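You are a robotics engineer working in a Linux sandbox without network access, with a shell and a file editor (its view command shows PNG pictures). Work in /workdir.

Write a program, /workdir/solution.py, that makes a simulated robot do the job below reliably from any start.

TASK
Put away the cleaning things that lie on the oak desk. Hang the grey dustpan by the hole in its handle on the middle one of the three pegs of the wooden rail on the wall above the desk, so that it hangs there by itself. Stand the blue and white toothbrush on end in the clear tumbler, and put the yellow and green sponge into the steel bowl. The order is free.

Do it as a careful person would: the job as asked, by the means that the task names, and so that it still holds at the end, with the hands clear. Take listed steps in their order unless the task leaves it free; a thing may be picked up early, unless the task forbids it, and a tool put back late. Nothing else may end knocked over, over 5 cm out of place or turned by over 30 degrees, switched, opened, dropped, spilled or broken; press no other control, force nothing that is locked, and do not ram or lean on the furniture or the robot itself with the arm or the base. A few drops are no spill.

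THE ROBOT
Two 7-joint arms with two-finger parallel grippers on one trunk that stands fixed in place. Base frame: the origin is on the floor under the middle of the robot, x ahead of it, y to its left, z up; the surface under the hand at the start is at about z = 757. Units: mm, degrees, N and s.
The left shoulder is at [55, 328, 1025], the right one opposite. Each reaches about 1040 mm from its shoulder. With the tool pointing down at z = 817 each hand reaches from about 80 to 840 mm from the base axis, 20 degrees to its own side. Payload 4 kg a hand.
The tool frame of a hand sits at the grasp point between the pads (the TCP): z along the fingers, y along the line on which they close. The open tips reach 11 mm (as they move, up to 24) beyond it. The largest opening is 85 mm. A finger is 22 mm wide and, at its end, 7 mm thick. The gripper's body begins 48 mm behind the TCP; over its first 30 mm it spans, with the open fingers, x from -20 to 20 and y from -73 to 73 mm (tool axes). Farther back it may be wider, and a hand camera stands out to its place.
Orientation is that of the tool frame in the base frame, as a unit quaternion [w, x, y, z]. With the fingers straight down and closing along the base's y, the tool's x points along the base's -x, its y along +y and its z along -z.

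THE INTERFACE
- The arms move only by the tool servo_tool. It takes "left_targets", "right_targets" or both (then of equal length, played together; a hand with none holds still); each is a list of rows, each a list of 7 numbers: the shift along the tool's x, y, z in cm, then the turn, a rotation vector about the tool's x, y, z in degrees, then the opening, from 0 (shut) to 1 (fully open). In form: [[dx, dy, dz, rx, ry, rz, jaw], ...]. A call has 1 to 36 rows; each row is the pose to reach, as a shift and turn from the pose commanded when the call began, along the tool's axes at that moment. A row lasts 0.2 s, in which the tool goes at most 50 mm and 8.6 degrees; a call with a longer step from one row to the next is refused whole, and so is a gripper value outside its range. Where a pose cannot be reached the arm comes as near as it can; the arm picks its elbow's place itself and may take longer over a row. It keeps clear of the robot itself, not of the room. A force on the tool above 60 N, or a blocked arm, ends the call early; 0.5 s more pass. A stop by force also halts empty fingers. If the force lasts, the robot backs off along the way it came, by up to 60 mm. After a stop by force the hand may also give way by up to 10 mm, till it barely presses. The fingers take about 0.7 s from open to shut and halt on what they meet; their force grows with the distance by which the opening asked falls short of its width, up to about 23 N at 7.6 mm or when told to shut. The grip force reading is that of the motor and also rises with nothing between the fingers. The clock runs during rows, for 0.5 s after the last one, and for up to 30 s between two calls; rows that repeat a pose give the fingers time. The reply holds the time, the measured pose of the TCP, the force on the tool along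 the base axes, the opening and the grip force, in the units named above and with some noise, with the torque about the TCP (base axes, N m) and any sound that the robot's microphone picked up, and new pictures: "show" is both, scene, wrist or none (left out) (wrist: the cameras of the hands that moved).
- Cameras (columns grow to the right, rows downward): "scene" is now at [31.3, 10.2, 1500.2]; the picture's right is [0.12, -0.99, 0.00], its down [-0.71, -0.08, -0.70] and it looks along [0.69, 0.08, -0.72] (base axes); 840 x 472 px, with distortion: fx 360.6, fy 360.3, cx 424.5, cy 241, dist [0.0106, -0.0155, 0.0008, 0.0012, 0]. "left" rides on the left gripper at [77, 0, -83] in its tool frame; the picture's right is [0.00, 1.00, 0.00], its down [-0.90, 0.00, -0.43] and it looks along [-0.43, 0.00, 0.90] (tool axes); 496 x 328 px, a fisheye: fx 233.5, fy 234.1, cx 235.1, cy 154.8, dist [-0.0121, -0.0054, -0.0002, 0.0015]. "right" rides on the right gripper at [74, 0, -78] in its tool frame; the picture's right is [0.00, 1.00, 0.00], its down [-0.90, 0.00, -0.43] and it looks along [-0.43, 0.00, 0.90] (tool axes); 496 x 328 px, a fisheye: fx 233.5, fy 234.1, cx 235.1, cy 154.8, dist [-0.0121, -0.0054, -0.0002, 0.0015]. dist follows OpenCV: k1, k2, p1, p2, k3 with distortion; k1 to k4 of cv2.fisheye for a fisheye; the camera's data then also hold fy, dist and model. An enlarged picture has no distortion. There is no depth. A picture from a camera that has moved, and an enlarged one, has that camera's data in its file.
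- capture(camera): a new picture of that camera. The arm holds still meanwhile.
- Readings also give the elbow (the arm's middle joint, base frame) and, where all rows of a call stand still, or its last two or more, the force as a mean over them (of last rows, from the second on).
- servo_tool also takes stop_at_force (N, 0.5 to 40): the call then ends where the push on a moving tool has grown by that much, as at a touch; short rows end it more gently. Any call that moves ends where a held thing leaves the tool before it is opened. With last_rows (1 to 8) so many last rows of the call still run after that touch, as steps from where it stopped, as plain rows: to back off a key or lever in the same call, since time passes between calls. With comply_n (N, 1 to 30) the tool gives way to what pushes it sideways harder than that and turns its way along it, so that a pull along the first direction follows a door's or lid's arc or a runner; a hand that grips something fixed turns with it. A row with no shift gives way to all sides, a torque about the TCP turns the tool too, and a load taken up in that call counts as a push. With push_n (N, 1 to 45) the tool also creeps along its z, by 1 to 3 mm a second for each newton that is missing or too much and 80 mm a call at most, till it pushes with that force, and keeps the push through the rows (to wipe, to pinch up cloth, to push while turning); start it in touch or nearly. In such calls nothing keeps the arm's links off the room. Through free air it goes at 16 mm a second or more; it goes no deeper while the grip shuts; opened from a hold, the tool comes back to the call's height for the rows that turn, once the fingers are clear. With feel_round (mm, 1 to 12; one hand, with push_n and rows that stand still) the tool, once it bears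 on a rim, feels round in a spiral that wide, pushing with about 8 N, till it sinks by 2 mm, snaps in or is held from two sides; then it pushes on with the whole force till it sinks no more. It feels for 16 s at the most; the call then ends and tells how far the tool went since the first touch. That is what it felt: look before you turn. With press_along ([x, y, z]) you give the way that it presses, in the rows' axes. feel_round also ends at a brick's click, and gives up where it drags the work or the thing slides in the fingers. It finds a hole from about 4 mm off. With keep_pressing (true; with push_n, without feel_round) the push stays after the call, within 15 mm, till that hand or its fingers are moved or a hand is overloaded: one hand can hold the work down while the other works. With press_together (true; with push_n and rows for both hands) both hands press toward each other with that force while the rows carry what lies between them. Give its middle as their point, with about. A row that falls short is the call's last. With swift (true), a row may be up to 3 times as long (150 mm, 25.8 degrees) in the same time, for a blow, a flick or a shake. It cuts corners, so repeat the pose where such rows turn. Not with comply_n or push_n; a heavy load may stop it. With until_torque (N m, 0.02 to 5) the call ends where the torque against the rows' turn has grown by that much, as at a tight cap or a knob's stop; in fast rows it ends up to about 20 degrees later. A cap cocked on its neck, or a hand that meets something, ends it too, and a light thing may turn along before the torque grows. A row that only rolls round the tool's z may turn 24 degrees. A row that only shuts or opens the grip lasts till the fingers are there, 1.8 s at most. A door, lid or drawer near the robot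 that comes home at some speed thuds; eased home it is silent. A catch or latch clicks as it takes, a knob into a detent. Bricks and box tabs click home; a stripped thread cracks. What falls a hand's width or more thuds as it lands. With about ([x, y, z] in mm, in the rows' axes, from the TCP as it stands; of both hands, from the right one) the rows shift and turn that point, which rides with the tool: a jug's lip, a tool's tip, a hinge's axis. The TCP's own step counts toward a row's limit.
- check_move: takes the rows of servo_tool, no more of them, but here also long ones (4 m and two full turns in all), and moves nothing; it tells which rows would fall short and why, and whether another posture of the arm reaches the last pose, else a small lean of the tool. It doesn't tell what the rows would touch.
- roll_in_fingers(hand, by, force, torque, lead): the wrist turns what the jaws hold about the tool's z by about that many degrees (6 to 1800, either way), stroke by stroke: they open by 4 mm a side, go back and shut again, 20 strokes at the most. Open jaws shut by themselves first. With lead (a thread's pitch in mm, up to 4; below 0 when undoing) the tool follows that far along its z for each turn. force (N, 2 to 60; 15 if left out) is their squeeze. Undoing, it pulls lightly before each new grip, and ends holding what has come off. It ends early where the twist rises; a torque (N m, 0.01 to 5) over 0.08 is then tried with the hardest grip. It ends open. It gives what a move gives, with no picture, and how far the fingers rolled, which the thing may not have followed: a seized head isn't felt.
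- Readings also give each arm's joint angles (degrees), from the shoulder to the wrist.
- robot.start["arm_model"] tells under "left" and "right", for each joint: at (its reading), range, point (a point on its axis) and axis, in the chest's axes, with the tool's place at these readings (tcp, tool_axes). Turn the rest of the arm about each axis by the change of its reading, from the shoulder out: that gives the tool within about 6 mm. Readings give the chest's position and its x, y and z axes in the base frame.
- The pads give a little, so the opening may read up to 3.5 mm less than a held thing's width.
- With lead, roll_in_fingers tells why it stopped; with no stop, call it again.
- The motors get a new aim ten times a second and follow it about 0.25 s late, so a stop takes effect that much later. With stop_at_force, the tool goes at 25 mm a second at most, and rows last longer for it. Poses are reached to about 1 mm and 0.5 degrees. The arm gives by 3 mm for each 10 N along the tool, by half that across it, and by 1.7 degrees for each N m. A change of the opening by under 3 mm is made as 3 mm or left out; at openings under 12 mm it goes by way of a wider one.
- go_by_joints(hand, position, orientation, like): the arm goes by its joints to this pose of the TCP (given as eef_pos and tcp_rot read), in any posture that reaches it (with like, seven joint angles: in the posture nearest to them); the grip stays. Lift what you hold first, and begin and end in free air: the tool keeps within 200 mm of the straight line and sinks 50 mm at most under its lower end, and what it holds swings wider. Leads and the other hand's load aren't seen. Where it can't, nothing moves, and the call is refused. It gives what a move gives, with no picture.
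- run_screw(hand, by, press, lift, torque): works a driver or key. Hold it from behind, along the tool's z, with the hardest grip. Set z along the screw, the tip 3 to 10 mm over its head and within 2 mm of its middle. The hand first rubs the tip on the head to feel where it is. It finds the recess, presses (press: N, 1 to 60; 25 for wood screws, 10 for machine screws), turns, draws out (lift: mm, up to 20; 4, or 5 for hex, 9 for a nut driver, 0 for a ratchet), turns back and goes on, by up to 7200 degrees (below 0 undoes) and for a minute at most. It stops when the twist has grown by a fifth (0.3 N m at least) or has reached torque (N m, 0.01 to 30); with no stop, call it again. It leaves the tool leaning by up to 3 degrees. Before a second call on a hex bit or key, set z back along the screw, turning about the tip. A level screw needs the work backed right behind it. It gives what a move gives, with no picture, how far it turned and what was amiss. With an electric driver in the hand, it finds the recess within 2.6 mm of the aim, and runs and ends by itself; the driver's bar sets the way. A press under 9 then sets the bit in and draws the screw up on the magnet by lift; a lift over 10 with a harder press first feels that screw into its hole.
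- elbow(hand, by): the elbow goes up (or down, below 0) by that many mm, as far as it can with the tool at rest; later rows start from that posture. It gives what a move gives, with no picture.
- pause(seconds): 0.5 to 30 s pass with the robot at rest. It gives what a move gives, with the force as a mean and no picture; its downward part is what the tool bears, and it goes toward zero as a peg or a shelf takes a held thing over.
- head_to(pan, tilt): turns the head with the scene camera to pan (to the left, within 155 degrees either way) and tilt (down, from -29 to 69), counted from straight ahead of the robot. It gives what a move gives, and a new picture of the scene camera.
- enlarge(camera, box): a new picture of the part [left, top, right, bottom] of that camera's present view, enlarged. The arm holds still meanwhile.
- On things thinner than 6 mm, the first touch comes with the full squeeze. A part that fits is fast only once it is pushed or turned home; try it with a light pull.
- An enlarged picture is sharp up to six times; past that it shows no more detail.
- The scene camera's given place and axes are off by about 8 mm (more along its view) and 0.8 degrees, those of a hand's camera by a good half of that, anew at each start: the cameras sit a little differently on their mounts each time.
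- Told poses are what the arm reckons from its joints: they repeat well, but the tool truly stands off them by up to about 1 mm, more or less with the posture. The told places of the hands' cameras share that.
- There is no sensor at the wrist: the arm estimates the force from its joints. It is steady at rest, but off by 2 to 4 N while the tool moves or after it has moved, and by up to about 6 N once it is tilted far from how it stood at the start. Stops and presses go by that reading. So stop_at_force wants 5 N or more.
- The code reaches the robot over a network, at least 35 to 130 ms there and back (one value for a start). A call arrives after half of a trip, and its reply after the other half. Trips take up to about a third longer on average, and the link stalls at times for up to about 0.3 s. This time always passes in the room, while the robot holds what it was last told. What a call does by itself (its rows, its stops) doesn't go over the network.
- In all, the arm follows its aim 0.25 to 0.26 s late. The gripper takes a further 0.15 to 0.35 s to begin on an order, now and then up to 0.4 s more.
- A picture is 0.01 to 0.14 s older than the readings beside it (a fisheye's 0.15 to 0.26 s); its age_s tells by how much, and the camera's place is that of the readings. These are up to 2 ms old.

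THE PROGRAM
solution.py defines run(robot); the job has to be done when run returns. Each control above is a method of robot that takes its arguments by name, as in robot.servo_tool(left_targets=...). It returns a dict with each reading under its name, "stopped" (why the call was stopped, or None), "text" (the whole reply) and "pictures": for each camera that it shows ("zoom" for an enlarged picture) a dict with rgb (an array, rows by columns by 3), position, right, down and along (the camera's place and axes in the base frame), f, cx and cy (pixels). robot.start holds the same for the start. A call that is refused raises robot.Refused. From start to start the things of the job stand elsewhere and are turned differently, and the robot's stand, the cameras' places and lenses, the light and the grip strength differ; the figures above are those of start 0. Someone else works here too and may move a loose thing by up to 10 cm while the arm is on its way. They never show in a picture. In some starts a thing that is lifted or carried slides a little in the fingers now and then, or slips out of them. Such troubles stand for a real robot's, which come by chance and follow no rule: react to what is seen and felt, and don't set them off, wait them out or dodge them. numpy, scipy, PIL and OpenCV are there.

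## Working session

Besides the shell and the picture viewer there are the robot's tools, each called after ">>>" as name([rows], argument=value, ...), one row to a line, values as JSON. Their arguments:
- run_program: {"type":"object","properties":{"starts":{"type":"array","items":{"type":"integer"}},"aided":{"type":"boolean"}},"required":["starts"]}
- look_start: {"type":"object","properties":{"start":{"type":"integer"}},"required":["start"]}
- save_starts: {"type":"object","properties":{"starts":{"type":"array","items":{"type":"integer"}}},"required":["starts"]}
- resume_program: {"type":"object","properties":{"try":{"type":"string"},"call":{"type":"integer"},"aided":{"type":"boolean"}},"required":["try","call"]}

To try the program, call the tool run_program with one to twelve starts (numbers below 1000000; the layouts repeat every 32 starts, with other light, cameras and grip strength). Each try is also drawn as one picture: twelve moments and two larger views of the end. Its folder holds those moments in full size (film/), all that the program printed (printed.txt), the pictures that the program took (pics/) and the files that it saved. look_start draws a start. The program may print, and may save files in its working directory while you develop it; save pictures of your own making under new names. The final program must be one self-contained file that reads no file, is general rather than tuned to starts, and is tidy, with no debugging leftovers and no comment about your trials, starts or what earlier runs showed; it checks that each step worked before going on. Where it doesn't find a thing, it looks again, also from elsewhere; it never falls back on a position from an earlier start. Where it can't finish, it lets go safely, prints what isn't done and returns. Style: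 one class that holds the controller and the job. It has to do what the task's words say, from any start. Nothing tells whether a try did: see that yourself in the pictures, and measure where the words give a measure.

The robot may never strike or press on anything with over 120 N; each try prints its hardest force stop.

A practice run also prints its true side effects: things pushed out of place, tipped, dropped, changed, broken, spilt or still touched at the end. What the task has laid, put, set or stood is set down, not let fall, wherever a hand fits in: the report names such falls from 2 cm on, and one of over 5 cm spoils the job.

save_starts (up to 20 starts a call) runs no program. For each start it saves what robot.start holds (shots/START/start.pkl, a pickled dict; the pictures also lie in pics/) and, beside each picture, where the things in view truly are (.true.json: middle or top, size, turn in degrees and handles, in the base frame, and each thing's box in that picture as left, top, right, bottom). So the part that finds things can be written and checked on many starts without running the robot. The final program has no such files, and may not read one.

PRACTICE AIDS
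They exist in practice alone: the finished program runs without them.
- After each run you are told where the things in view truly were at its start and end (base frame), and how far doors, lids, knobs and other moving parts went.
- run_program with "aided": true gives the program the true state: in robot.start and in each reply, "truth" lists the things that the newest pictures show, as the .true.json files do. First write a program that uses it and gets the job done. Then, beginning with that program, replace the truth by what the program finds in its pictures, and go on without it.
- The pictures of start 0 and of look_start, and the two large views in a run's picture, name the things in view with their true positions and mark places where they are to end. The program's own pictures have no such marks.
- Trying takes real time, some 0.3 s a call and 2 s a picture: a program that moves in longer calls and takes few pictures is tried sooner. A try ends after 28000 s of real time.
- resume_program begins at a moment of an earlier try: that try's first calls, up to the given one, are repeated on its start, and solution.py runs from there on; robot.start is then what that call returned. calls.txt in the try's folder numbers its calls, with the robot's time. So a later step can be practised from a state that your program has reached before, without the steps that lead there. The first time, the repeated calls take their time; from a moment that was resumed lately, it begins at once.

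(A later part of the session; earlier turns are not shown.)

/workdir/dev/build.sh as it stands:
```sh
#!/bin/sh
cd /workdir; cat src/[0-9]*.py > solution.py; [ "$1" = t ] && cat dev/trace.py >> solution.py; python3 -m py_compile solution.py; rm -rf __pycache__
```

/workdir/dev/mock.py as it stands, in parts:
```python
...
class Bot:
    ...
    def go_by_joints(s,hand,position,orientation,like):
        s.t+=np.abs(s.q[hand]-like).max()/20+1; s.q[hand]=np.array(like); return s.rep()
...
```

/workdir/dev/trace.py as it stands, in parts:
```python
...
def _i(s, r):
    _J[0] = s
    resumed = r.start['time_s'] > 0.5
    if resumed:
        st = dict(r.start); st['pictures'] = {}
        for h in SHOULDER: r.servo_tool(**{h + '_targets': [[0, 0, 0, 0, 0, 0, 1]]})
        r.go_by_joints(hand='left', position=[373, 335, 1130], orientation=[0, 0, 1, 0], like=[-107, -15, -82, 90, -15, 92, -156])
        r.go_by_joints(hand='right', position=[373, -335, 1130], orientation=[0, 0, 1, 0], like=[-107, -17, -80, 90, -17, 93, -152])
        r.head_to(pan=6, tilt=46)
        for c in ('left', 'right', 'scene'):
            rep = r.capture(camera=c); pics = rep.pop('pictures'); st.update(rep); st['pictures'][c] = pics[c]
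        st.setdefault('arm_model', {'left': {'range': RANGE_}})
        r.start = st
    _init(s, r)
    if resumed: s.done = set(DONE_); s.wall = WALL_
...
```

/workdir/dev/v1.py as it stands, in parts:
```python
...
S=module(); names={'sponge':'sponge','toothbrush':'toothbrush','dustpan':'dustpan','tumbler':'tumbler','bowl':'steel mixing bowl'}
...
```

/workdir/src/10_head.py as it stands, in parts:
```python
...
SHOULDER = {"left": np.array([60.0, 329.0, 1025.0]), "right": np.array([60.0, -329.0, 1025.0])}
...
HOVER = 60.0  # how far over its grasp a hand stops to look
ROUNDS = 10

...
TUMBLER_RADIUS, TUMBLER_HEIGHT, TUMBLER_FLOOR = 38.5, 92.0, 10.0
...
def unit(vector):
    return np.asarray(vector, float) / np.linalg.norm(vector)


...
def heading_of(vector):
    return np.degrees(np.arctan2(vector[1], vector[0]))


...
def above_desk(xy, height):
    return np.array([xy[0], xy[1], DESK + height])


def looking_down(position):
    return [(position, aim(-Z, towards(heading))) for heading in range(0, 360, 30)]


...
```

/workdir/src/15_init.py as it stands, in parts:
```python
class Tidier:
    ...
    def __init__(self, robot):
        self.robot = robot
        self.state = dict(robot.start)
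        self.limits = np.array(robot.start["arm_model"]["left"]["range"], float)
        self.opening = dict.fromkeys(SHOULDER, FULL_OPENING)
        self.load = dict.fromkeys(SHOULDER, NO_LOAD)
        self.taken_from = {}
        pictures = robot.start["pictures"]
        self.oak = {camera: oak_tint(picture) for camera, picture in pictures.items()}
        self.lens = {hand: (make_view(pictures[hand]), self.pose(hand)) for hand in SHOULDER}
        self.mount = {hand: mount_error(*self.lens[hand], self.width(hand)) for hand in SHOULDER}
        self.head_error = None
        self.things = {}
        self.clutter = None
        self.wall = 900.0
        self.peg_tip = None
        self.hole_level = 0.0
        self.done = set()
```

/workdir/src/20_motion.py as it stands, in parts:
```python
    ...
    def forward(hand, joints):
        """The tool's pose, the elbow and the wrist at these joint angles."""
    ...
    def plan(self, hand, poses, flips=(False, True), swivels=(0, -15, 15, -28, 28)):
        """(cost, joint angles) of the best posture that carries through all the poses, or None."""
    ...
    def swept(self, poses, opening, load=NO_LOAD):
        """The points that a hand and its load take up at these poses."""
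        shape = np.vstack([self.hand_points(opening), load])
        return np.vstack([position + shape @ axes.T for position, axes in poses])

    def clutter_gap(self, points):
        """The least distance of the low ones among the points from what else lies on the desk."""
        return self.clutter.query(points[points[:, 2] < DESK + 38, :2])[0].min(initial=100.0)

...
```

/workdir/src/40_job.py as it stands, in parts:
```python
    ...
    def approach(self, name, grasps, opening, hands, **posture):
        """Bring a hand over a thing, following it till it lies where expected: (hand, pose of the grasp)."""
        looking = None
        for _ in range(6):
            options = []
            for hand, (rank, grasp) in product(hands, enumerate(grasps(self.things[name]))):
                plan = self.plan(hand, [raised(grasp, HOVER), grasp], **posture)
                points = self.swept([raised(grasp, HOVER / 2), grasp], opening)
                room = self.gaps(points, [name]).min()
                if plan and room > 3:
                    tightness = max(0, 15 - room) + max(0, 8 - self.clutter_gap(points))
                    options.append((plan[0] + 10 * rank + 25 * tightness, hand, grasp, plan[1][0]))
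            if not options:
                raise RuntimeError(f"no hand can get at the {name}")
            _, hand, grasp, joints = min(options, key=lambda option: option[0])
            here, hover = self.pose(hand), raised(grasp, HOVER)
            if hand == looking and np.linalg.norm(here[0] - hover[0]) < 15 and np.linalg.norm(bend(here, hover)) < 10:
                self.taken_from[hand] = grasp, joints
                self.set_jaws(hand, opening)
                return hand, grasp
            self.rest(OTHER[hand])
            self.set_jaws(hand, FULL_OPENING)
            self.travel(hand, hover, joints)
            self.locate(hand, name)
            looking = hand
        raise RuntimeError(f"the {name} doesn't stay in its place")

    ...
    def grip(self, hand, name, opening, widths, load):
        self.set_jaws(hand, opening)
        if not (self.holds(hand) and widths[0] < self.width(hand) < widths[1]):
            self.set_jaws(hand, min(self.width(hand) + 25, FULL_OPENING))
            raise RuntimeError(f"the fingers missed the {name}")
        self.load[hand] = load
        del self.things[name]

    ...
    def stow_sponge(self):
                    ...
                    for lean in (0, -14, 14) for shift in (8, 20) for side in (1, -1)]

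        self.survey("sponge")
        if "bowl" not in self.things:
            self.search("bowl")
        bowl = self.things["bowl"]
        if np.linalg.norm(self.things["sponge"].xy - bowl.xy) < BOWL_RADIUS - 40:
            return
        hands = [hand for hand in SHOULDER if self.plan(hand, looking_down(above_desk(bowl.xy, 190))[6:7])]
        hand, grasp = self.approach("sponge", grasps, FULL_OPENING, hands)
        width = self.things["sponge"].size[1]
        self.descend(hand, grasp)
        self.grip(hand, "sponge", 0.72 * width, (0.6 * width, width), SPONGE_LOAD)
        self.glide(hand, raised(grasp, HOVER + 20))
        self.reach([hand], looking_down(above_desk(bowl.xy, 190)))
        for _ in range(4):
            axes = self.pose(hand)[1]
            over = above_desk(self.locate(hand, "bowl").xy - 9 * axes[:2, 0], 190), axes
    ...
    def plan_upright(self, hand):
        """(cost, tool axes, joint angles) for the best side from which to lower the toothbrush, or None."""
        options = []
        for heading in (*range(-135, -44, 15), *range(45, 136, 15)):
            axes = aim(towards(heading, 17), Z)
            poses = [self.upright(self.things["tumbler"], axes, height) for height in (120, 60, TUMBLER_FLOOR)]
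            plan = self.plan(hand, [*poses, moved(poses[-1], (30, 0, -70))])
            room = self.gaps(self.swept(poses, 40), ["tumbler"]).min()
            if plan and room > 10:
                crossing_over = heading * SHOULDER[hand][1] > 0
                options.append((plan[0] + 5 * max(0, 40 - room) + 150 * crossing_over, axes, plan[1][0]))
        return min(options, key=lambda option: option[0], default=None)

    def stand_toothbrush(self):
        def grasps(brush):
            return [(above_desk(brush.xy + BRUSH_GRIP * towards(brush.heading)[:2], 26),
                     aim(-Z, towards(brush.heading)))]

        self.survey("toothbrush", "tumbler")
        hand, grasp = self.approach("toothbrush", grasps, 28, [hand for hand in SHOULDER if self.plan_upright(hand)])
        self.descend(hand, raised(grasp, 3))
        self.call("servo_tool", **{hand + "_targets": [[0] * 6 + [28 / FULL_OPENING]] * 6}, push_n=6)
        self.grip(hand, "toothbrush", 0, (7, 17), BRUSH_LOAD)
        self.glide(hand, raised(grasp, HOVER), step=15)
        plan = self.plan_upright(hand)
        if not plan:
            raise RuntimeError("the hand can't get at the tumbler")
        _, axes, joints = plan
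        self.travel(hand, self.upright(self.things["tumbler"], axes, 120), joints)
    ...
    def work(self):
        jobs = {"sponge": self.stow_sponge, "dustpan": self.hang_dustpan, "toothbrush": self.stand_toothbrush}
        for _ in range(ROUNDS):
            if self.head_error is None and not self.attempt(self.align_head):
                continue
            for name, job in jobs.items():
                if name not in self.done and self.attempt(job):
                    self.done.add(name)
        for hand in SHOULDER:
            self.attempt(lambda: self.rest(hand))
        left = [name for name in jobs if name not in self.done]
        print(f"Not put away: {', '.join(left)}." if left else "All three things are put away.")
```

```bash
cd /workdir; python3 - <<'EOF'
def sub(p,a,b):
    s=open(p).read(); assert s.count(a)==1,(p,a,s.count(a)); open(p,'w').write(s.replace(a,b))
m='src/20_motion.py'; j='src/40_job.py'; t='dev/trace.py'
sub(t,"        r.go_by_joints(hand='right', position=[373, -335, 1130], orientation=[0, 0, 1, 0], like=[-107, -17, -80, 90, -17, 93, -152])","        st.update(r.go_by_joints(hand='right', position=[373, -335, 1130], orientation=[0, 0, 1, 0], like=[-107, -17, -80, 90, -17, 93, -152])); st['pictures'] = {}")
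sub('src/15_init.py','''        self.head_error = None
''','''        self.head = np.array(pictures["scene"]["position"])
        self.head_error = None
''')
sub('src/10_head.py','ROUNDS = 10','ROUNDS = 16')
sub(m,'''    def clutter_gap(self, points):''','''    def sight_gap(self, hand, joints, point):
        """How far the arm keeps from the head's line of sight to a point."""
        pose, elbow, wrist = self.forward(hand, joints)
        return min(np.linalg.norm(np.cross(points - point, unit(self.head - point)), axis=1).min() - radius
                   for points, radius in ((self.swept([pose], 12), 0), (np.linspace(elbow, wrist, 9), 55)))

    def clutter_gap(self, points):''')
sub(j,'''            if plan and room > 10:
                crossing_over = heading * SHOULDER[hand][1] > 0
                options.append((plan[0] + 5 * max(0, 40 - room) + 150 * crossing_over, axes, plan[1][0]))
''','''            if plan and room > 10:
                in_view = self.sight_gap(hand, plan[1][0], above_desk(self.things["tumbler"].xy, TUMBLER_HEIGHT))
                crossing_over = heading * SHOULDER[hand][1] > 0
                cost = plan[0] + 5 * max(0, 40 - room) + 15 * max(0, 35 - in_view) + 150 * crossing_over
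                options.append((cost, axes, plan[1][0]))
''')
sub(j,'''        """Bring a hand over a thing, following it till it lies where expected: (hand, pose of the grasp)."""''','''        """Bring a hand over a thing, following it till it lies where expected: (hand, pose of the grasp).

        Hands and grasps come in order of preference.
        """''')
sub(j,'''                    options.append((plan[0] + 10 * rank + 25 * tightness, hand, grasp, plan[1][0]))''','''                    cost = plan[0] + 200 * hands.index(hand) + 10 * rank + 25 * tightness
                    options.append((cost, hand, grasp, plan[1][0]))''')
sub(j,'''        hands = [hand for hand in SHOULDER if self.plan(hand, looking_down(above_desk(bowl.xy, 190))[6:7])]
''','''        hands = [hand for hand in hands_near(bowl) if self.plan(hand, looking_down(above_desk(bowl.xy, 190))[6:7])]
''')
sub(j,'''        hand, grasp = self.approach("toothbrush", grasps, 28, [hand for hand in SHOULDER if self.plan_upright(hand)])
''','''        hands = [hand for hand in hands_near(self.things["toothbrush"]) if self.plan_upright(hand)]
        hand, grasp = self.approach("toothbrush", grasps, 28, hands)
''')
sub('src/10_head.py','''def looking_down(position):''','''def hands_near(thing):
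    """Both hands, the one on the thing's side first."""
    return sorted(SHOULDER, key=lambda hand: abs(SHOULDER[hand][1] - thing.xy[1]))


def looking_down(position):''')
EOF
dev/build.sh; cat dev/mock.py
```

```text
from v1 import *
from a3 import follow
from scipy.spatial.transform import Rotation
X,Y,Z=np.eye(3)
class Refused(Exception): pass
class Bot:
    Refused=Refused
    def __init__(s,k):
        s.start=pickle.load(open(f'/workdir/shots/{k}/start.pkl','rb')); s.q={h:np.array(s.start[h+'_joint angles']) for h in('left','right')}; s.w={'left':85,'right':85}; s.f={'left':0,'right':0}; s.t=0; s.log=[]; s.marg=99
    def rep(s,stopped=None):
        d={'stopped':stopped,'pictures':{'scene':s.start['pictures']['scene']}}
        for h in s.q:
            p,R=S.Tidier.forward(h,s.q[h])[0]; x,y,z,w=Rotation.from_matrix(R).as_quat()
            d.update({h+'_eef_pos':p,h+'_tcp_rot':[w,x,y,z],h+'_joint angles':s.q[h],h+'_width':s.w[h],h+'_grasp_force':s.f[h]})
        return d
    def servo_tool(s,stop_at_force=None,**kw):
        (k,rows),=kw.items(); h=k[:-8]; p,R=S.Tidier.forward(h,s.q[h])[0]; rows=np.array(rows)
        assert len(rows)<=36; d=np.diff(np.vstack([np.zeros(7),rows]),axis=0); assert np.linalg.norm(d[:,:3],axis=1).max()<5 and np.linalg.norm(d[:,3:6],axis=1).max()<8.6
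        t=follow(h,s.q[h],[(p+R@r[:3]*10,R@Rotation.from_rotvec(r[3:6],degrees=True).as_matrix()) for r in rows]); s.q[h]=t[-1]
        m=np.minimum(t-s.lim[:,0],s.lim[:,1]-t).min(0); jump=np.abs(np.diff(t,axis=0)).max(initial=0)
        if m.min()<4 or jump>18: s.log.append('!%s j%d m%.0f jump%.0f at %s'%(h[0],m.argmin()+1,m.min(),jump,p.round()))
        o=rows[-1,6]*85; n=s.cur; wd={'sponge':47,'toothbrush':10.7,'dustpan':21.5}.get(n,0)
        s.w[h],s.f[h]=(wd,20) if o<wd else (o,0); s.t+=0.2*len(rows)+.6
        return s.rep('force' if stop_at_force==8 else None)
    def go_by_joints(s,hand,position,orientation,like):
        s.t+=np.abs(s.q[hand]-like).max()/20+1; s.q[hand]=np.array(like); return s.rep()
    def head_to(s,**k): return s.rep()
    def pause(s,**k): return s.rep()
class J(S.Tidier):
    def setup(s,k,move=None):
        T=json.load(open(f'../shots/{k}/pics/000_scene.true.json')); T=T if isinstance(T,list) else T['things']
        s.T={n:S.Thing(*true(T,n),S.SPONGE_SIZES[0] if n=='sponge' else None) for n in names}; s.robot.lim=s.limits
        v=s.view('scene',s.robot.start['pictures']['scene']); s.head_error=np.r_[s.T['bowl'].xy-S.find_bowl(v,S.DESK_MIDDLE,S.DESK_REACH,3)[1].xy,0]; s.v=s.view('scene',s.robot.start['pictures']['scene'])
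        s.tip=np.r_[s.T['dustpan'].xy+[157+290-33,-350],1227]; s.cl=None; s.robot.cur=None
    def glance(s,*a): return s.v
    def spot(s,v,n): s.things[n]=s.T[n]; return True
    def survey(s,*w):
        d=s.done; s.done=set() if s.cl is None else d; super().survey(*w); s.done=d; s.cl=s.cl or s.clutter; s.clutter=s.cl; s.robot.cur=w[0]
    def locate(s,c,n): return s.things[n]
    def look(s,c): return None
    def zoom(s,*a): return None
    def find_peg(s):
        s.wall=s.tip[0]+68; s.reach(['right'],[S.moved((s.tip,S.PEG_AXES),(-45,0,-90))],flips=[True],swivels=[-15])
        for y in (-24,24): s.glide('right',S.moved((s.tip,S.PEG_AXES),(-75,y,-20)))
        s.glide('right',S.moved((s.tip,S.PEG_AXES),(-75,0,-90))); s.peg_tip=s.tip
    def measure_hole(s,h): return 1,np.array([76,0,0.])
    def drag_dustpan(s):
        a=s.things['dustpan']; t0=time.time(); super().drag_dustpan(); b=s.things['dustpan']; s.robot.log.append('drag %s h%d %.1fs'%((b.xy-a.xy).round(),b.heading,time.time()-t0)); s.T['dustpan']=b
    def plan_upright(s,h):
        r=super().plan_upright(h); s.up=getattr(s,'up',{}); s.up[h[0]]=r and round(S.heading_of(r[1][:,2])); return r
g=S.Tidier.work.__globals__; g['area_within']=lambda *a:1e5; g['find_hole']=lambda *a:(1,0); g['ROUNDS']=2
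if __name__=='__main__':
  ims=[]
  for k in map(int,sys.argv[1:] or range(32)):
    b=Bot(k); j=J(b); j.setup(k); print(k,end=' '); j.work(); print('   t%.0f'%b.t,getattr(j,'up',None),*b.log,flush=True)
    im=np.full((256,156,3),255,np.uint8); P=((j.cl.data-(S.DESK_MIDDLE-S.DESK_REACH))/5).round().astype(int); im[P[:,1],P[:,0]]=0
    cv2.polylines(im,[((S.placed(S.block((112,328),(-122,122),(0,)),j.T['dustpan'])[[0,1,3,2],:2]-(S.DESK_MIDDLE-S.DESK_REACH))/5).astype(np.int32)],True,(0,0,255)); ims.append(im.transpose(1,0,2)[::-1,::-1])
  from mont import mont
  mont(ims,6,'v.png')
```

```bash
cd /workdir/dev; sed -i 's/def servo_tool(s,stop_at_force=None,\*\*kw)/def servo_tool(s,stop_at_force=None,push_n=None,**kw)/' mock.py; python3 - <<'EOF'
p='mock.py'; s=open(p).read()
s=s.replace("s.up[h[0]]=r and round(S.heading_of(r[1][:,2]));","s.up[h[0]]=r and (round(S.heading_of(r[1][:,2])),round(s.sight_gap(h,r[2],S.above_desk(s.things['tumbler'].xy,92))));")
s=s.replace("    def plan_upright","    def grip(s,h,n,*a): s.robot.log.append(n[0]+h[0]); super().grip(h,n,*a)\n    def plan_upright")
open(p,'w').write(s)
EOF
nproc; for i in 0 1 2 3; do (python3 mock.py $(seq $i 4 31) > /tmp/m$i.txt 2>&1 &) ; done; sleep 100; cat /tmp/m?.txt | tr -d '\n' | sed -E 's/All three things are put away.//g; s/([0-9]+ +t[0-9]{3})/\n\1/g' | cut -c1-170
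```

```text
2

0    t170 {'l': (-120, 55), 'r': (105, 59)} sr dl drag [-40. -40.] h0 0.4s dr tr
4    t160 {'l': (-120, 45), 'r': (120, 41)} sr dl drag [-40. -40.] h0 0.4s dr tl
8    t152 {'l': (-105, 62), 'r': (105, 62)} sr dl drag [-40. -40.] h0 0.3s dr tl
12    t159 {'l': (-75, 44), 'r': (105, 68)} sr dl drag [-160.  -20.] h0 2.2s dr tl
16    t165 {'l': (-105, 63), 'r': (105, 66)} sr dl drag [-80.   0.] h0 0.7s dr tr
20    t164 {'l': (-105, 65), 'r': (105, 64)} sr dl drag [-80.   0.] h0 0.6s dr tl
24    t163 {'l': (-105, 66), 'r': (105, 63)} sr dl drag [-40. -40.] h0 0.5s dr tl
28    t168 {'l': (-105, 61), 'r': (120, 53)} sr dl drag [-40. -40.] h0 0.2s dr tl
1    t171 {'l': (-105, 62), 'r': (105, 59)} sr dl drag [-40. -40.] h0 0.4s dr tl
5    t139 {'l': (-105, 47), 'r': (120, 40)} sr dr tl
9    t168 {'l': (-75, 45), 'r': (105, 70)} sr dl drag [-120.    0.] h0 1.1s dr tl
13    t155 {'l': (-120, 44), 'r': (120, 41)} sr dl drag [-40. -40.] h0 0.2s dr tl
17    t176 {'l': (-90, 60), 'r': (105, 68)} sr dl drag [-100.  -20.] h0 0.9s dr tl
21    t164 {'l': (-105, 58), 'r': (120, 54)} sr dl drag [-60. -60.] h0 0.6s dr tl
25    t170 {'l': (-120, 44), 'r': (120, 45)} sr dl drag [-40. -40.] h0 0.3s dr tl
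29    t156 {'l': (-120, 47), 'r': (120, 50)} sr dl drag [-60. -60.] h0 0.5s dr tl
2    t153 {'l': (-120, 46), 'r': (135, 37)} sr dl drag [-40. -40.] h0 0.3s dr tl
6    t160 {'l': (-105, 62), 'r': (105, 59)} sr dl drag [-60. -60.] h0 0.7s dr tl
10    t177 {'l': (-75, 37), 'r': (105, 65)} sr dl drag [-40. -40.] h0 0.4s dr tl
14    t162 {'l': (-120, 43), 'r': (120, 41)} sr dl drag [-40. -40.] h0 0.4s dr tl
18    t154 {'l': (-120, 46), 'r': (120, 43)} sr dl drag [-40. -40.] h0 0.4s dr tl
22    t177 {'l': (-75, 36), 'r': (105, 66)} sr dl drag [-40. -40.] h0 0.4s dr tl
26    t163 {'l': (-120, 51), 'r': (120, 47)} sr dl drag [-40. -40.] h0 0.2s dr tr
30    t148 {'l': (-75, 35), 'r': (105, 64)} sr dr tl
3    t165 {'l': (-90, 64), 'r': (105, 69)} sr dl drag [-120.    0.] h0 1.0s dr tl
7    t137 {'l': (-105, 50), 'r': (105, 51)} sr dr tl
11    t174 {'l': (-90, 51), 'r': (120, 52)} sr dl drag [-60. -60.] h0 0.7s dr tl
15    t170 {'l': (-105, 63), 'r': (105, 61)} sr dl drag [-60. -60.] h0 0.3s dr tl
19    t152 {'l': (-75, 35), 'r': (105, 64)} sr dr tl
23    t164 {'l': (-105, 62), 'r': (105, 61)} sr dl drag [-40. -40.] h0 0.5s dr tl
27    t178 {'l': (-90, 53), 'r': (120, 51)} sr dl drag [-40. -40.] h0 0.4s dr tl
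31    t163 {'l': (-90, 51), 'r': (105, 63)} sr dl drag [-40. -40.] h0 0.5s dr tl
```

```bash
cd /workdir; dev/build.sh t
```

```text
(no output)
```

>>> run_program(starts=[14,15,17,18,19,20,21,22,23,24,25,27])

```text
start 14: the program ran to its end; ended at 210 s after 98 calls; force stops 0; side effects: none; picture: runs/019_start14/film.png
truly, at the start (base frame, mm): dustpan middle [642.0, 200.0, 789.0], turned 0.0 degrees; middle peg top [932.0, -150.0, 1226.0], turned -90.0 degrees; toothbrush middle [377.0, 301.0, 765.0], turned -84.0 degrees; tumbler middle [393.0, -34.0, 803.0], turned -75.0 degrees; sponge middle [395.0, 114.0, 773.0]; steel mixing bowl middle [350.0, -230.0, 807.0], turned -90.0 degrees; surface spray bottle trigger middle [437.0, -401.0, 982.0], turned to -0.0 degrees (shut 0.0, open 20.0); surface spray bottle middle [450.0, -435.0, 892.0], turned -70.0 degrees; soap dispenser pump middle [299.0, -425.0, 915.0], slid to -0.0 (shut 0.0, open 13.0); tail comb middle [295.0, 430.0, 759.0], turned -82.0 degrees; hair dryer plug middle [750.0, -538.0, 897.0], turned -180.0 degrees; soap dispenser middle [290.0, -430.0, 825.0], turned -150.0 degrees; comb middle [280.0, 180.0, 759.0], turned -96.0 degrees
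truly, at the end (base frame, mm): dustpan middle [919.0, -150.0, 1064.0], turned -179.0 degrees; middle peg top [932.0, -150.0, 1226.0], turned -90.0 degrees; toothbrush middle [377.0, -54.0, 848.0], turned -117.0 degrees; tumbler middle [393.0, -34.0, 803.0], turned -75.0 degrees; sponge middle [348.0, -232.0, 778.0]; steel mixing bowl middle [350.0, -230.0, 807.0], turned -90.0 degrees; surface spray bottle trigger middle [437.0, -401.0, 982.0], turned to -0.0 degrees (shut 0.0, open 20.0); soap dispenser pump middle [299.0, -425.0, 915.0], slid to -0.0 (shut 0.0, open 13.0); surface spray bottle middle [450.0, -435.0, 892.0], turned -70.0 degrees; soap dispenser middle [290.0, -430.0, 825.0], turned -150.0 degrees; tail comb middle [295.0, 430.0, 759.0], turned -82.0 degrees
truly, parts that move: surface spray bottle trigger turns from 0 (shut) to 20 (open) degrees: -0 at the start, -0 to -0 on the way, -0 at the end; soap dispenser pump slides from 0 (shut) to 13 (open) mm: -0 at the start, -0 to -0 on the way, -0 at the end; hair dryer switch slides from 0 (shut) to 20 (open) mm: -0 at the start, -0 to -0 on the way, -0 at the end
All three things are put away.

start 15: the program ran to its end; ended at 223 s after 101 calls; force stops 0; side effects: none; picture: runs/019_start15/film.png
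truly, at the start (base frame, mm): dustpan middle [692.0, 200.0, 789.0], turned 0.0 degrees; middle peg top [982.0, -150.0, 1226.0], turned -90.0 degrees; toothbrush middle [479.0, 404.0, 765.0], turned 36.0 degrees; tumbler middle [511.0, -23.0, 803.0], turned 170.0 degrees; sponge middle [447.0, 109.0, 773.0]; steel mixing bowl middle [400.0, -230.0, 807.0], turned -90.0 degrees; surface spray bottle trigger middle [487.0, -401.0, 982.0], turned to -0.0 degrees (shut 0.0, open 20.0); soap dispenser pump middle [349.0, -425.0, 915.0], slid to -0.0 (shut 0.0, open 13.0); surface spray bottle middle [500.0, -435.0, 892.0], turned -70.0 degrees; soap dispenser middle [340.0, -430.0, 825.0], turned -150.0 degrees; tail comb middle [345.0, 430.0, 759.0], turned -82.0 degrees; comb middle [330.0, 180.0, 759.0], turned -96.0 degrees; hair dryer plug middle [800.0, -538.0, 897.0], turned -180.0 degrees
truly, at the end (base frame, mm): dustpan middle [969.0, -150.0, 1064.0], turned -179.0 degrees; middle peg top [982.0, -150.0, 1226.0], turned -90.0 degrees; toothbrush middle [500.0, -46.0, 847.0], turned -105.0 degrees; tumbler middle [511.0, -23.0, 803.0], turned 170.0 degrees; sponge middle [397.0, -231.0, 778.0]; steel mixing bowl middle [400.0, -230.0, 807.0], turned -90.0 degrees; surface spray bottle trigger middle [487.0, -401.0, 982.0], turned to -0.0 degrees (shut 0.0, open 20.0); soap dispenser pump middle [349.0, -425.0, 915.0], slid to -0.0 (shut 0.0, open 13.0); surface spray bottle middle [500.0, -435.0, 892.0], turned -70.0 degrees; soap dispenser middle [340.0, -430.0, 825.0], turned -150.0 degrees; tail comb middle [345.0, 430.0, 759.0], turned -82.0 degrees
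truly, parts that move: surface spray bottle trigger turns from 0 (shut) to 20 (open) degrees: -0 at the start, -0 to -0 on the way, -0 at the end; soap dispenser pump slides from 0 (shut) to 13 (open) mm: -0 at the start, -0 to -0 on the way, -0 at the end; hair dryer switch slides from 0 (shut) to 20 (open) mm: -0 at the start, -0 to -0 on the way, -0 at the end
All three things are put away.

start 17: the program ran to its end; ended at 222 s after 98 calls; force stops 0; side effects: none; picture: runs/019_start17/film.png
truly, at the start (base frame, mm): dustpan middle [692.0, 200.0, 789.0], turned 0.0 degrees; middle peg top [982.0, -150.0, 1226.0], turned -90.0 degrees; toothbrush middle [555.0, 471.0, 765.0], turned 64.0 degrees; tumbler middle [573.0, -8.0, 803.0], turned -153.0 degrees; sponge middle [443.0, 59.0, 773.0]; steel mixing bowl middle [420.0, -232.0, 807.0], turned 177.0 degrees; surface spray bottle trigger middle [487.0, -401.0, 982.0], turned to -0.0 degrees (shut 0.0, open 20.0); soap dispenser pump middle [349.0, -425.0, 915.0], slid to -0.0 (shut 0.0, open 13.0); surface spray bottle middle [500.0, -435.0, 892.0], turned -70.0 degrees; soap dispenser middle [340.0, -430.0, 825.0], turned -150.0 degrees; tail comb middle [345.0, 430.0, 759.0], turned -82.0 degrees; comb middle [330.0, 180.0, 759.0], turned -96.0 degrees
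truly, at the end (base frame, mm): dustpan middle [968.0, -150.0, 1064.0], turned 179.0 degrees; middle peg top [982.0, -150.0, 1226.0], turned -90.0 degrees; toothbrush middle [574.0, -32.0, 847.0], turned -84.0 degrees; tumbler middle [573.0, -8.0, 803.0], turned -153.0 degrees; sponge middle [417.0, -232.0, 778.0]; steel mixing bowl middle [420.0, -232.0, 807.0], turned 177.0 degrees; surface spray bottle trigger middle [487.0, -401.0, 982.0], turned to -0.0 degrees (shut 0.0, open 20.0); soap dispenser pump middle [349.0, -425.0, 915.0], slid to -0.0 (shut 0.0, open 13.0); surface spray bottle middle [500.0, -435.0, 892.0], turned -70.0 degrees; soap dispenser middle [340.0, -430.0, 825.0], turned -150.0 degrees; tail comb middle [345.0, 430.0, 759.0], turned -82.0 degrees
truly, parts that move: surface spray bottle trigger turns from 0 (shut) to 20 (open) degrees: -0 at the start, -0 to -0 on the way, -0 at the end; soap dispenser pump slides from 0 (shut) to 13 (open) mm: -0 at the start, -0 to -0 on the way, -0 at the end; hair dryer switch slides from 0 (shut) to 20 (open) mm: -0 at the start, -0 to -0 on the way, -0 at the end
All three things are put away.

start 18: the program ran to its end; ended at 208 s after 98 calls; force stops 0; side effects: none; picture: runs/019_start18/film.png
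truly, at the start (base frame, mm): dustpan middle [642.0, 200.0, 789.0], turned 0.0 degrees; middle peg top [932.0, -150.0, 1226.0], turned -90.0 degrees; toothbrush middle [395.0, 375.0, 765.0], turned -57.0 degrees; tumbler middle [410.0, -42.0, 803.0], turned 19.0 degrees; sponge middle [384.0, 125.0, 773.0]; steel mixing bowl middle [350.0, -230.0, 807.0], turned -90.0 degrees; surface spray bottle trigger middle [437.0, -401.0, 982.0], turned to -0.0 degrees (shut 0.0, open 20.0); surface spray bottle middle [450.0, -435.0, 892.0], turned -70.0 degrees; soap dispenser pump middle [299.0, -425.0, 915.0], slid to -0.0 (shut 0.0, open 13.0); tail comb middle [295.0, 430.0, 759.0], turned -82.0 degrees; hair dryer plug middle [750.0, -538.0, 897.0], turned -180.0 degrees; soap dispenser middle [290.0, -430.0, 825.0], turned -150.0 degrees; comb middle [280.0, 180.0, 759.0], turned -96.0 degrees
truly, at the end (base frame, mm): dustpan middle [919.0, -150.0, 1064.0], turned 179.0 degrees; middle peg top [932.0, -150.0, 1226.0], turned -90.0 degrees; toothbrush middle [399.0, -64.0, 848.0], turned -121.0 degrees; tumbler middle [410.0, -42.0, 803.0], turned 19.0 degrees; sponge middle [350.0, -227.0, 778.0]; steel mixing bowl middle [350.0, -230.0, 807.0], turned -90.0 degrees; surface spray bottle trigger middle [437.0, -401.0, 982.0], turned to -0.0 degrees (shut 0.0, open 20.0); soap dispenser pump middle [299.0, -425.0, 915.0], slid to -0.0 (shut 0.0, open 13.0); surface spray bottle middle [450.0, -435.0, 892.0], turned -70.0 degrees; soap dispenser middle [290.0, -430.0, 825.0], turned -150.0 degrees; tail comb middle [295.0, 430.0, 759.0], turned -82.0 degrees
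truly, parts that move: surface spray bottle trigger turns from 0 (shut) to 20 (open) degrees: -0 at the start, -0 to -0 on the way, -0 at the end; soap dispenser pump slides from 0 (shut) to 13 (open) mm: -0 at the start, -0 to -0 on the way, -0 at the end; hair dryer switch slides from 0 (shut) to 20 (open) mm: -0 at the start, -0 to -0 on the way, -0 at the end
All three things are put away.

start 19: the program ran to its end; ended at 198 s after 90 calls; force stops 0; side effects: none; picture: runs/019_start19/film.png
truly, at the start (base frame, mm): dustpan middle [642.0, 150.0, 789.0], turned 0.0 degrees; middle peg top [932.0, -200.0, 1226.0], turned -90.0 degrees; toothbrush middle [409.0, 339.0, 765.0], turned 100.0 degrees; tumbler middle [553.0, -60.0, 803.0], turned -98.0 degrees; sponge middle [389.0, 73.0, 773.0]; steel mixing bowl middle [379.0, -267.0, 807.0], turned 5.0 degrees; surface spray bottle trigger middle [437.0, -451.0, 982.0], turned to -0.0 degrees (shut 0.0, open 20.0); soap dispenser pump middle [299.0, -475.0, 915.0], slid to -0.0 (shut 0.0, open 13.0); surface spray bottle middle [450.0, -485.0, 892.0], turned -70.0 degrees; soap dispenser middle [290.0, -480.0, 825.0], turned -150.0 degrees; tail comb middle [295.0, 380.0, 759.0], turned -82.0 degrees; comb middle [280.0, 130.0, 759.0], turned -96.0 degrees; nail brush middle [290.0, -70.0, 774.0], turned -78.0 degrees
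truly, at the end (base frame, mm): dustpan middle [920.0, -200.0, 1064.0], turned -179.0 degrees; middle peg top [932.0, -200.0, 1226.0], turned -90.0 degrees; toothbrush middle [560.0, -84.0, 847.0], turned -66.0 degrees; tumbler middle [553.0, -60.0, 803.0], turned -98.0 degrees; sponge middle [377.0, -265.0, 778.0]; steel mixing bowl middle [379.0, -267.0, 807.0], turned 5.0 degrees; surface spray bottle trigger middle [437.0, -451.0, 982.0], turned to -0.0 degrees (shut 0.0, open 20.0); soap dispenser pump middle [299.0, -475.0, 915.0], slid to -0.0 (shut 0.0, open 13.0); surface spray bottle middle [450.0, -485.0, 892.0], turned -70.0 degrees; soap dispenser middle [290.0, -480.0, 825.0], turned -150.0 degrees; tail comb middle [295.0, 380.0, 759.0], turned -82.0 degrees; nail brush middle [290.0, -70.0, 774.0], turned -78.0 degrees
truly, parts that move: surface spray bottle trigger turns from 0 (shut) to 20 (open) degrees: -0 at the start, -0 to -0 on the way, -0 at the end; soap dispenser pump slides from 0 (shut) to 13 (open) mm: -0 at the start, -0 to -0 on the way, -0 at the end; hair dryer switch slides from 0 (shut) to 20 (open) mm: -0 at the start, -0 to -0 on the way, -0 at the end
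All three things are put away.

start 20: the program ran to its end; ended at 207 s after 99 calls; force stops 0; side effects: none; picture: runs/019_start20/film.png
truly, at the start (base frame, mm): dustpan middle [642.0, 200.0, 789.0], turned 0.0 degrees; middle peg top [932.0, -150.0, 1226.0], turned -90.0 degrees; toothbrush middle [486.0, 420.0, 765.0], turned -130.0 degrees; tumbler middle [523.0, 13.0, 803.0], turned -4.0 degrees; sponge middle [404.0, 88.0, 773.0]; steel mixing bowl middle [350.0, -230.0, 807.0], turned -90.0 degrees; surface spray bottle trigger middle [437.0, -401.0, 982.0], turned to -0.0 degrees (shut 0.0, open 20.0); surface spray bottle middle [450.0, -435.0, 892.0], turned -70.0 degrees; soap dispenser pump middle [299.0, -425.0, 915.0], slid to -0.0 (shut 0.0, open 13.0); tail comb middle [295.0, 430.0, 759.0], turned -82.0 degrees; hair dryer plug middle [750.0, -538.0, 897.0], turned -180.0 degrees; soap dispenser middle [290.0, -430.0, 825.0], turned -150.0 degrees; comb middle [280.0, 180.0, 759.0], turned -96.0 degrees
truly, at the end (base frame, mm): dustpan middle [922.0, -150.0, 1064.0], turned 180.0 degrees; middle peg top [932.0, -150.0, 1226.0], turned -90.0 degrees; toothbrush middle [515.0, -11.0, 847.0], turned -101.0 degrees; tumbler middle [523.0, 13.0, 803.0], turned -4.0 degrees; sponge middle [353.0, -226.0, 779.0]; steel mixing bowl middle [350.0, -230.0, 807.0], turned -90.0 degrees; surface spray bottle trigger middle [437.0, -401.0, 982.0], turned to -0.0 degrees (shut 0.0, open 20.0); soap dispenser pump middle [299.0, -425.0, 915.0], slid to -0.0 (shut 0.0, open 13.0); surface spray bottle middle [450.0, -435.0, 892.0], turned -70.0 degrees; soap dispenser middle [290.0, -430.0, 825.0], turned -150.0 degrees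; tail comb middle [295.0, 430.0, 759.0], turned -82.0 degrees
truly, parts that move: surface spray bottle trigger turns from 0 (shut) to 20 (open) degrees: -0 at the start, -0 to -0 on the way, -0 at the end; soap dispenser pump slides from 0 (shut) to 13 (open) mm: -0 at the start, -0 to -0 on the way, -0 at the end; hair dryer switch slides from 0 (shut) to 20 (open) mm: -0 at the start, -0 to -0 on the way, -0 at the end
All three things are put away.

start 21: the program ran to its end; ended at 210 s after 97 calls; force stops 0; side effects: none; picture: runs/019_start21/film.png
truly, at the start (base frame, mm): dustpan middle [642.0, 250.0, 789.0], turned 0.0 degrees; middle peg top [932.0, -100.0, 1226.0], turned -90.0 degrees; toothbrush middle [423.0, 535.0, 765.0], turned 18.0 degrees; tumbler middle [478.0, 36.0, 803.0], turned 178.0 degrees; sponge middle [410.0, 204.0, 773.0]; steel mixing bowl middle [350.0, -180.0, 807.0], turned -90.0 degrees; surface spray bottle trigger middle [437.0, -351.0, 982.0], turned to -0.0 degrees (shut 0.0, open 20.0); soap dispenser pump middle [299.0, -375.0, 915.0], slid to -0.0 (shut 0.0, open 13.0); surface spray bottle middle [450.0, -385.0, 892.0], turned -70.0 degrees; soap dispenser middle [290.0, -380.0, 825.0], turned -150.0 degrees; tail comb middle [295.0, 480.0, 759.0], turned -82.0 degrees; comb middle [280.0, 230.0, 759.0], turned -96.0 degrees
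truly, at the end (base frame, mm): dustpan middle [922.0, -100.0, 1064.0], turned 179.0 degrees; middle peg top [932.0, -100.0, 1226.0], turned -90.0 degrees; toothbrush middle [470.0, 13.0, 847.0], turned -104.0 degrees; tumbler middle [478.0, 36.0, 803.0], turned 178.0 degrees; sponge middle [350.0, -176.0, 779.0]; steel mixing bowl middle [350.0, -180.0, 807.0], turned -90.0 degrees; surface spray bottle trigger middle [437.0, -351.0, 982.0], turned to -0.0 degrees (shut 0.0, open 20.0); soap dispenser pump middle [299.0, -375.0, 915.0], slid to -0.0 (shut 0.0, open 13.0); surface spray bottle middle [450.0, -385.0, 892.0], turned -70.0 degrees; soap dispenser middle [290.0, -380.0, 825.0], turned -150.0 degrees; tail comb middle [295.0, 480.0, 759.0], turned -82.0 degrees
truly, parts that move: surface spray bottle trigger turns from 0 (shut) to 20 (open) degrees: -0 at the start, -0 to -0 on the way, -0 at the end; soap dispenser pump slides from 0 (shut) to 13 (open) mm: -0 at the start, -0 to -0 on the way, -0 at the end; hair dryer switch slides from 0 (shut) to 20 (open) mm: -0 at the start, -0 to -0 on the way, -0 at the end
All three things are put away.

start 22: the program ran to its end; ended at 284 s after 128 calls; force stops 0; side effects: none; picture: runs/019_start22/film.png
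truly, at the start (base frame, mm): dustpan middle [692.0, 150.0, 789.0], turned 0.0 degrees; middle peg top [982.0, -200.0, 1226.0], turned -90.0 degrees; toothbrush middle [398.0, 306.0, 765.0], turned 86.0 degrees; tumbler middle [568.0, -68.0, 803.0], turned -163.0 degrees; sponge middle [444.0, -61.0, 773.0]; steel mixing bowl middle [400.0, -280.0, 807.0], turned -90.0 degrees; surface spray bottle trigger middle [487.0, -451.0, 982.0], turned to -0.0 degrees (shut 0.0, open 20.0); soap dispenser pump middle [349.0, -475.0, 915.0], slid to -0.0 (shut 0.0, open 13.0); surface spray bottle middle [500.0, -485.0, 892.0], turned -70.0 degrees; soap dispenser middle [340.0, -480.0, 825.0], turned -150.0 degrees; tail comb middle [345.0, 380.0, 759.0], turned -82.0 degrees; comb middle [330.0, 130.0, 759.0], turned -96.0 degrees; nail brush middle [340.0, -70.0, 774.0], turned -78.0 degrees
truly, at the end (base frame, mm): dustpan middle [969.0, -200.0, 1064.0], turned 180.0 degrees; middle peg top [982.0, -200.0, 1226.0], turned -90.0 degrees; toothbrush middle [569.0, -93.0, 847.0], turned -90.0 degrees; tumbler middle [568.0, -68.0, 803.0], turned -163.0 degrees; sponge middle [402.0, -277.0, 779.0]; steel mixing bowl middle [400.0, -280.0, 807.0], turned -90.0 degrees; surface spray bottle trigger middle [487.0, -451.0, 982.0], turned to -0.0 degrees (shut 0.0, open 20.0); soap dispenser pump middle [349.0, -475.0, 915.0], slid to -0.0 (shut 0.0, open 13.0); surface spray bottle middle [500.0, -485.0, 892.0], turned -70.0 degrees; soap dispenser middle [340.0, -480.0, 825.0], turned -150.0 degrees; tail comb middle [345.0, 380.0, 759.0], turned -82.0 degrees; nail brush middle [340.0, -70.0, 774.0], turned -78.0 degrees
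truly, parts that move: surface spray bottle trigger turns from 0 (shut) to 20 (open) degrees: -0 at the start, -0 to -0 on the way, -0 at the end; soap dispenser pump slides from 0 (shut) to 13 (open) mm: -0 at the start, -0 to -0 on the way, -0 at the end; hair dryer switch slides from 0 (shut) to 20 (open) mm: -0 at the start, -0 to -0 on the way, -0 at the end
stand_toothbrush: stopped in row 7 (left hand): the held thing left the tool; the commanded pose is now the measured one
  at 207.9
stand_toothbrush: stopped (left hand): the held thing left the tool; the commanded pose is now the measured one
  at 233.9
All three things are put away.

start 23: the program ran to its end; ended at 244 s after 112 calls; force stops 0; side effects: none; picture: runs/019_start23/film.png
truly, at the start (base frame, mm): dustpan middle [642.0, 200.0, 789.0], turned 0.0 degrees; middle peg top [932.0, -150.0, 1226.0], turned -90.0 degrees; toothbrush middle [496.0, 399.0, 765.0], turned -13.0 degrees; tumbler middle [501.0, -3.0, 803.0], turned 36.0 degrees; sponge middle [418.0, 146.0, 773.0]; steel mixing bowl middle [350.0, -230.0, 807.0], turned -90.0 degrees; surface spray bottle trigger middle [437.0, -401.0, 982.0], turned to -0.0 degrees (shut 0.0, open 20.0); soap dispenser pump middle [299.0, -425.0, 915.0], slid to -0.0 (shut 0.0, open 13.0); surface spray bottle middle [450.0, -435.0, 892.0], turned -70.0 degrees; soap dispenser middle [290.0, -430.0, 825.0], turned -150.0 degrees; tail comb middle [295.0, 430.0, 759.0], turned -82.0 degrees; comb middle [280.0, 180.0, 759.0], turned -96.0 degrees
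truly, at the end (base frame, mm): dustpan middle [923.0, -150.0, 1064.0], turned -179.0 degrees; middle peg top [932.0, -150.0, 1226.0], turned -90.0 degrees; toothbrush middle [493.0, -33.0, 843.0], turned -104.0 degrees; tumbler middle [501.0, -3.0, 803.0], turned 36.0 degrees; sponge middle [350.0, -229.0, 777.0]; steel mixing bowl middle [350.0, -230.0, 807.0], turned -90.0 degrees; surface spray bottle trigger middle [437.0, -401.0, 982.0], turned to -0.0 degrees (shut 0.0, open 20.0); soap dispenser pump middle [299.0, -425.0, 915.0], slid to -0.0 (shut 0.0, open 13.0); surface spray bottle middle [450.0, -435.0, 892.0], turned -70.0 degrees; soap dispenser middle [290.0, -430.0, 825.0], turned -150.0 degrees; tail comb middle [295.0, 430.0, 759.0], turned -82.0 degrees
truly, parts that move: surface spray bottle trigger turns from 0 (shut) to 20 (open) degrees: -0 at the start, -0 to -0 on the way, -0 at the end; soap dispenser pump slides from 0 (shut) to 13 (open) mm: -0 at the start, -0 to -0 on the way, -0 at the end; hair dryer switch slides from 0 (shut) to 20 (open) mm: -0 at the start, -0 to -0 on the way, -0 at the end
stand_toothbrush: stopped (left hand): the held thing left the tool; the commanded pose is now the measured one
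  at 194.8
All three things are put away.

start 24: the program ran to its end; ended at 203 s after 97 calls; force stops 0; side effects: none; picture: runs/019_start24/film.png
truly, at the start (base frame, mm): dustpan middle [692.0, 150.0, 789.0], turned 0.0 degrees; middle peg top [982.0, -200.0, 1226.0], turned -90.0 degrees; toothbrush middle [437.0, 313.0, 765.0], turned -73.0 degrees; tumbler middle [537.0, -60.0, 803.0], turned -52.0 degrees; sponge middle [418.0, 15.0, 773.0]; steel mixing bowl middle [431.0, -284.0, 807.0], turned -92.0 degrees; surface spray bottle trigger middle [487.0, -451.0, 982.0], turned to -0.0 degrees (shut 0.0, open 20.0); soap dispenser pump middle [349.0, -475.0, 915.0], slid to -0.0 (shut 0.0, open 13.0); surface spray bottle middle [500.0, -485.0, 892.0], turned -70.0 degrees; soap dispenser middle [340.0, -480.0, 825.0], turned -150.0 degrees; tail comb middle [345.0, 380.0, 759.0], turned -82.0 degrees; comb middle [330.0, 130.0, 759.0], turned -96.0 degrees; nail brush middle [340.0, -70.0, 774.0], turned -78.0 degrees
truly, at the end (base frame, mm): dustpan middle [969.0, -200.0, 1064.0], turned -179.0 degrees; middle peg top [982.0, -200.0, 1226.0], turned -90.0 degrees; toothbrush middle [531.0, -84.0, 847.0], turned -103.0 degrees; tumbler middle [537.0, -60.0, 803.0], turned -52.0 degrees; sponge middle [430.0, -284.0, 778.0]; steel mixing bowl middle [431.0, -284.0, 807.0], turned -92.0 degrees; surface spray bottle trigger middle [487.0, -451.0, 982.0], turned to -0.0 degrees (shut 0.0, open 20.0); soap dispenser pump middle [349.0, -475.0, 915.0], slid to -0.0 (shut 0.0, open 13.0); surface spray bottle middle [500.0, -485.0, 892.0], turned -70.0 degrees; soap dispenser middle [340.0, -480.0, 825.0], turned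 -150.0 degrees; tail comb middle [345.0, 380.0, 759.0], turned -82.0 degrees; nail brush middle [340.0, -70.0, 774.0], turned -78.0 degrees
truly, parts that move: surface spray bottle trigger turns from 0 (shut) to 20 (open) degrees: -0 at the start, -0 to -0 on the way, -0 at the end; soap dispenser pump slides from 0 (shut) to 13 (open) mm: -0 at the start, -0 to -0 on the way, -0 at the end; hair dryer switch slides from 0 (shut) to 20 (open) mm: -0 at the start, -0 to -0 on the way, -0 at the end
All three things are put away.

start 25: the program ran to its end; ended at 218 s after 97 calls; force stops 0; side effects: none; picture: runs/019_start25/film.png
truly, at the start (base frame, mm): dustpan middle [642.0, 200.0, 789.0], turned 0.0 degrees; middle peg top [932.0, -150.0, 1226.0], turned -90.0 degrees; toothbrush middle [398.0, 282.0, 765.0], turned -66.0 degrees; tumbler middle [411.0, -13.0, 803.0], turned -135.0 degrees; sponge middle [370.0, 120.0, 773.0]; steel mixing bowl middle [350.0, -230.0, 807.0], turned -90.0 degrees; surface spray bottle trigger middle [437.0, -401.0, 982.0], turned to -0.0 degrees (shut 0.0, open 20.0); soap dispenser pump middle [299.0, -425.0, 915.0], slid to -0.0 (shut 0.0, open 13.0); surface spray bottle middle [450.0, -435.0, 892.0], turned -70.0 degrees; soap dispenser middle [290.0, -430.0, 825.0], turned -150.0 degrees; tail comb middle [295.0, 430.0, 759.0], turned -82.0 degrees; comb middle [280.0, 180.0, 759.0], turned -96.0 degrees
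truly, at the end (base frame, mm): dustpan middle [923.0, -150.0, 1064.0], turned 180.0 degrees; middle peg top [932.0, -150.0, 1226.0], turned -90.0 degrees; toothbrush middle [399.0, -34.0, 848.0], turned -118.0 degrees; tumbler middle [411.0, -13.0, 803.0], turned -135.0 degrees; sponge middle [345.0, -233.0, 780.0]; steel mixing bowl middle [350.0, -230.0, 807.0], turned -90.0 degrees; surface spray bottle trigger middle [437.0, -401.0, 982.0], turned to -0.0 degrees (shut 0.0, open 20.0); soap dispenser pump middle [299.0, -425.0, 915.0], slid to -0.0 (shut 0.0, open 13.0); surface spray bottle middle [450.0, -435.0, 892.0], turned -70.0 degrees; soap dispenser middle [290.0, -430.0, 825.0], turned -150.0 degrees; tail comb middle [295.0, 430.0, 759.0], turned -82.0 degrees
truly, parts that move: surface spray bottle trigger turns from 0 (shut) to 20 (open) degrees: -0 at the start, -0 to -0 on the way, -0 at the end; soap dispenser pump slides from 0 (shut) to 13 (open) mm: -0 at the start, -0 to -0 on the way, -0 at the end; hair dryer switch slides from 0 (shut) to 20 (open) mm: -0 at the start, -0 to -0 on the way, -0 at the end
All three things are put away.

start 27: the program ran to its end; ended at 233 s after 106 calls; force stops 0; side effects: none; picture: runs/019_start27/film.png
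truly, at the start (base frame, mm): dustpan middle [692.0, 150.0, 789.0], turned 0.0 degrees; middle peg top [982.0, -200.0, 1226.0], turned -90.0 degrees; toothbrush middle [463.0, 372.0, 765.0], turned 63.0 degrees; tumbler middle [461.0, -12.0, 803.0], turned -171.0 degrees; sponge middle [465.0, 151.0, 773.0]; steel mixing bowl middle [400.0, -280.0, 807.0], turned -90.0 degrees; surface spray bottle trigger middle [487.0, -451.0, 982.0], turned to -0.0 degrees (shut 0.0, open 20.0); soap dispenser pump middle [349.0, -475.0, 915.0], slid to -0.0 (shut 0.0, open 13.0); surface spray bottle middle [500.0, -485.0, 892.0], turned -70.0 degrees; soap dispenser middle [340.0, -480.0, 825.0], turned -150.0 degrees; tail comb middle [345.0, 380.0, 759.0], turned -82.0 degrees; comb middle [330.0, 130.0, 759.0], turned -96.0 degrees; nail brush middle [340.0, -70.0, 774.0], turned -78.0 degrees
truly, at the end (base frame, mm): dustpan middle [971.0, -200.0, 1064.0], turned 180.0 degrees; middle peg top [982.0, -200.0, 1226.0], turned -90.0 degrees; toothbrush middle [458.0, -37.0, 847.0], turned -87.0 degrees; tumbler middle [461.0, -12.0, 803.0], turned -171.0 degrees; sponge middle [390.0, -289.0, 783.0]; steel mixing bowl middle [400.0, -280.0, 807.0], turned -90.0 degrees; surface spray bottle trigger middle [487.0, -451.0, 982.0], turned to -0.0 degrees (shut 0.0, open 20.0); soap dispenser pump middle [349.0, -475.0, 915.0], slid to -0.0 (shut 0.0, open 13.0); surface spray bottle middle [500.0, -485.0, 892.0], turned -70.0 degrees; soap dispenser middle [340.0, -480.0, 825.0], turned -150.0 degrees; tail comb middle [345.0, 380.0, 759.0], turned -82.0 degrees; nail brush middle [340.0, -70.0, 774.0], turned -78.0 degrees
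truly, parts that move: surface spray bottle trigger turns from 0 (shut) to 20 (open) degrees: -0 at the start, -0 to -0 on the way, -0 at the end; soap dispenser pump slides from 0 (shut) to 13 (open) mm: -0 at the start, -0 to -0 on the way, -0 at the end; hair dryer switch slides from 0 (shut) to 20 (open) mm: -0 at the start, -0 to -0 on the way, -0 at the end
All three things are put away.
```

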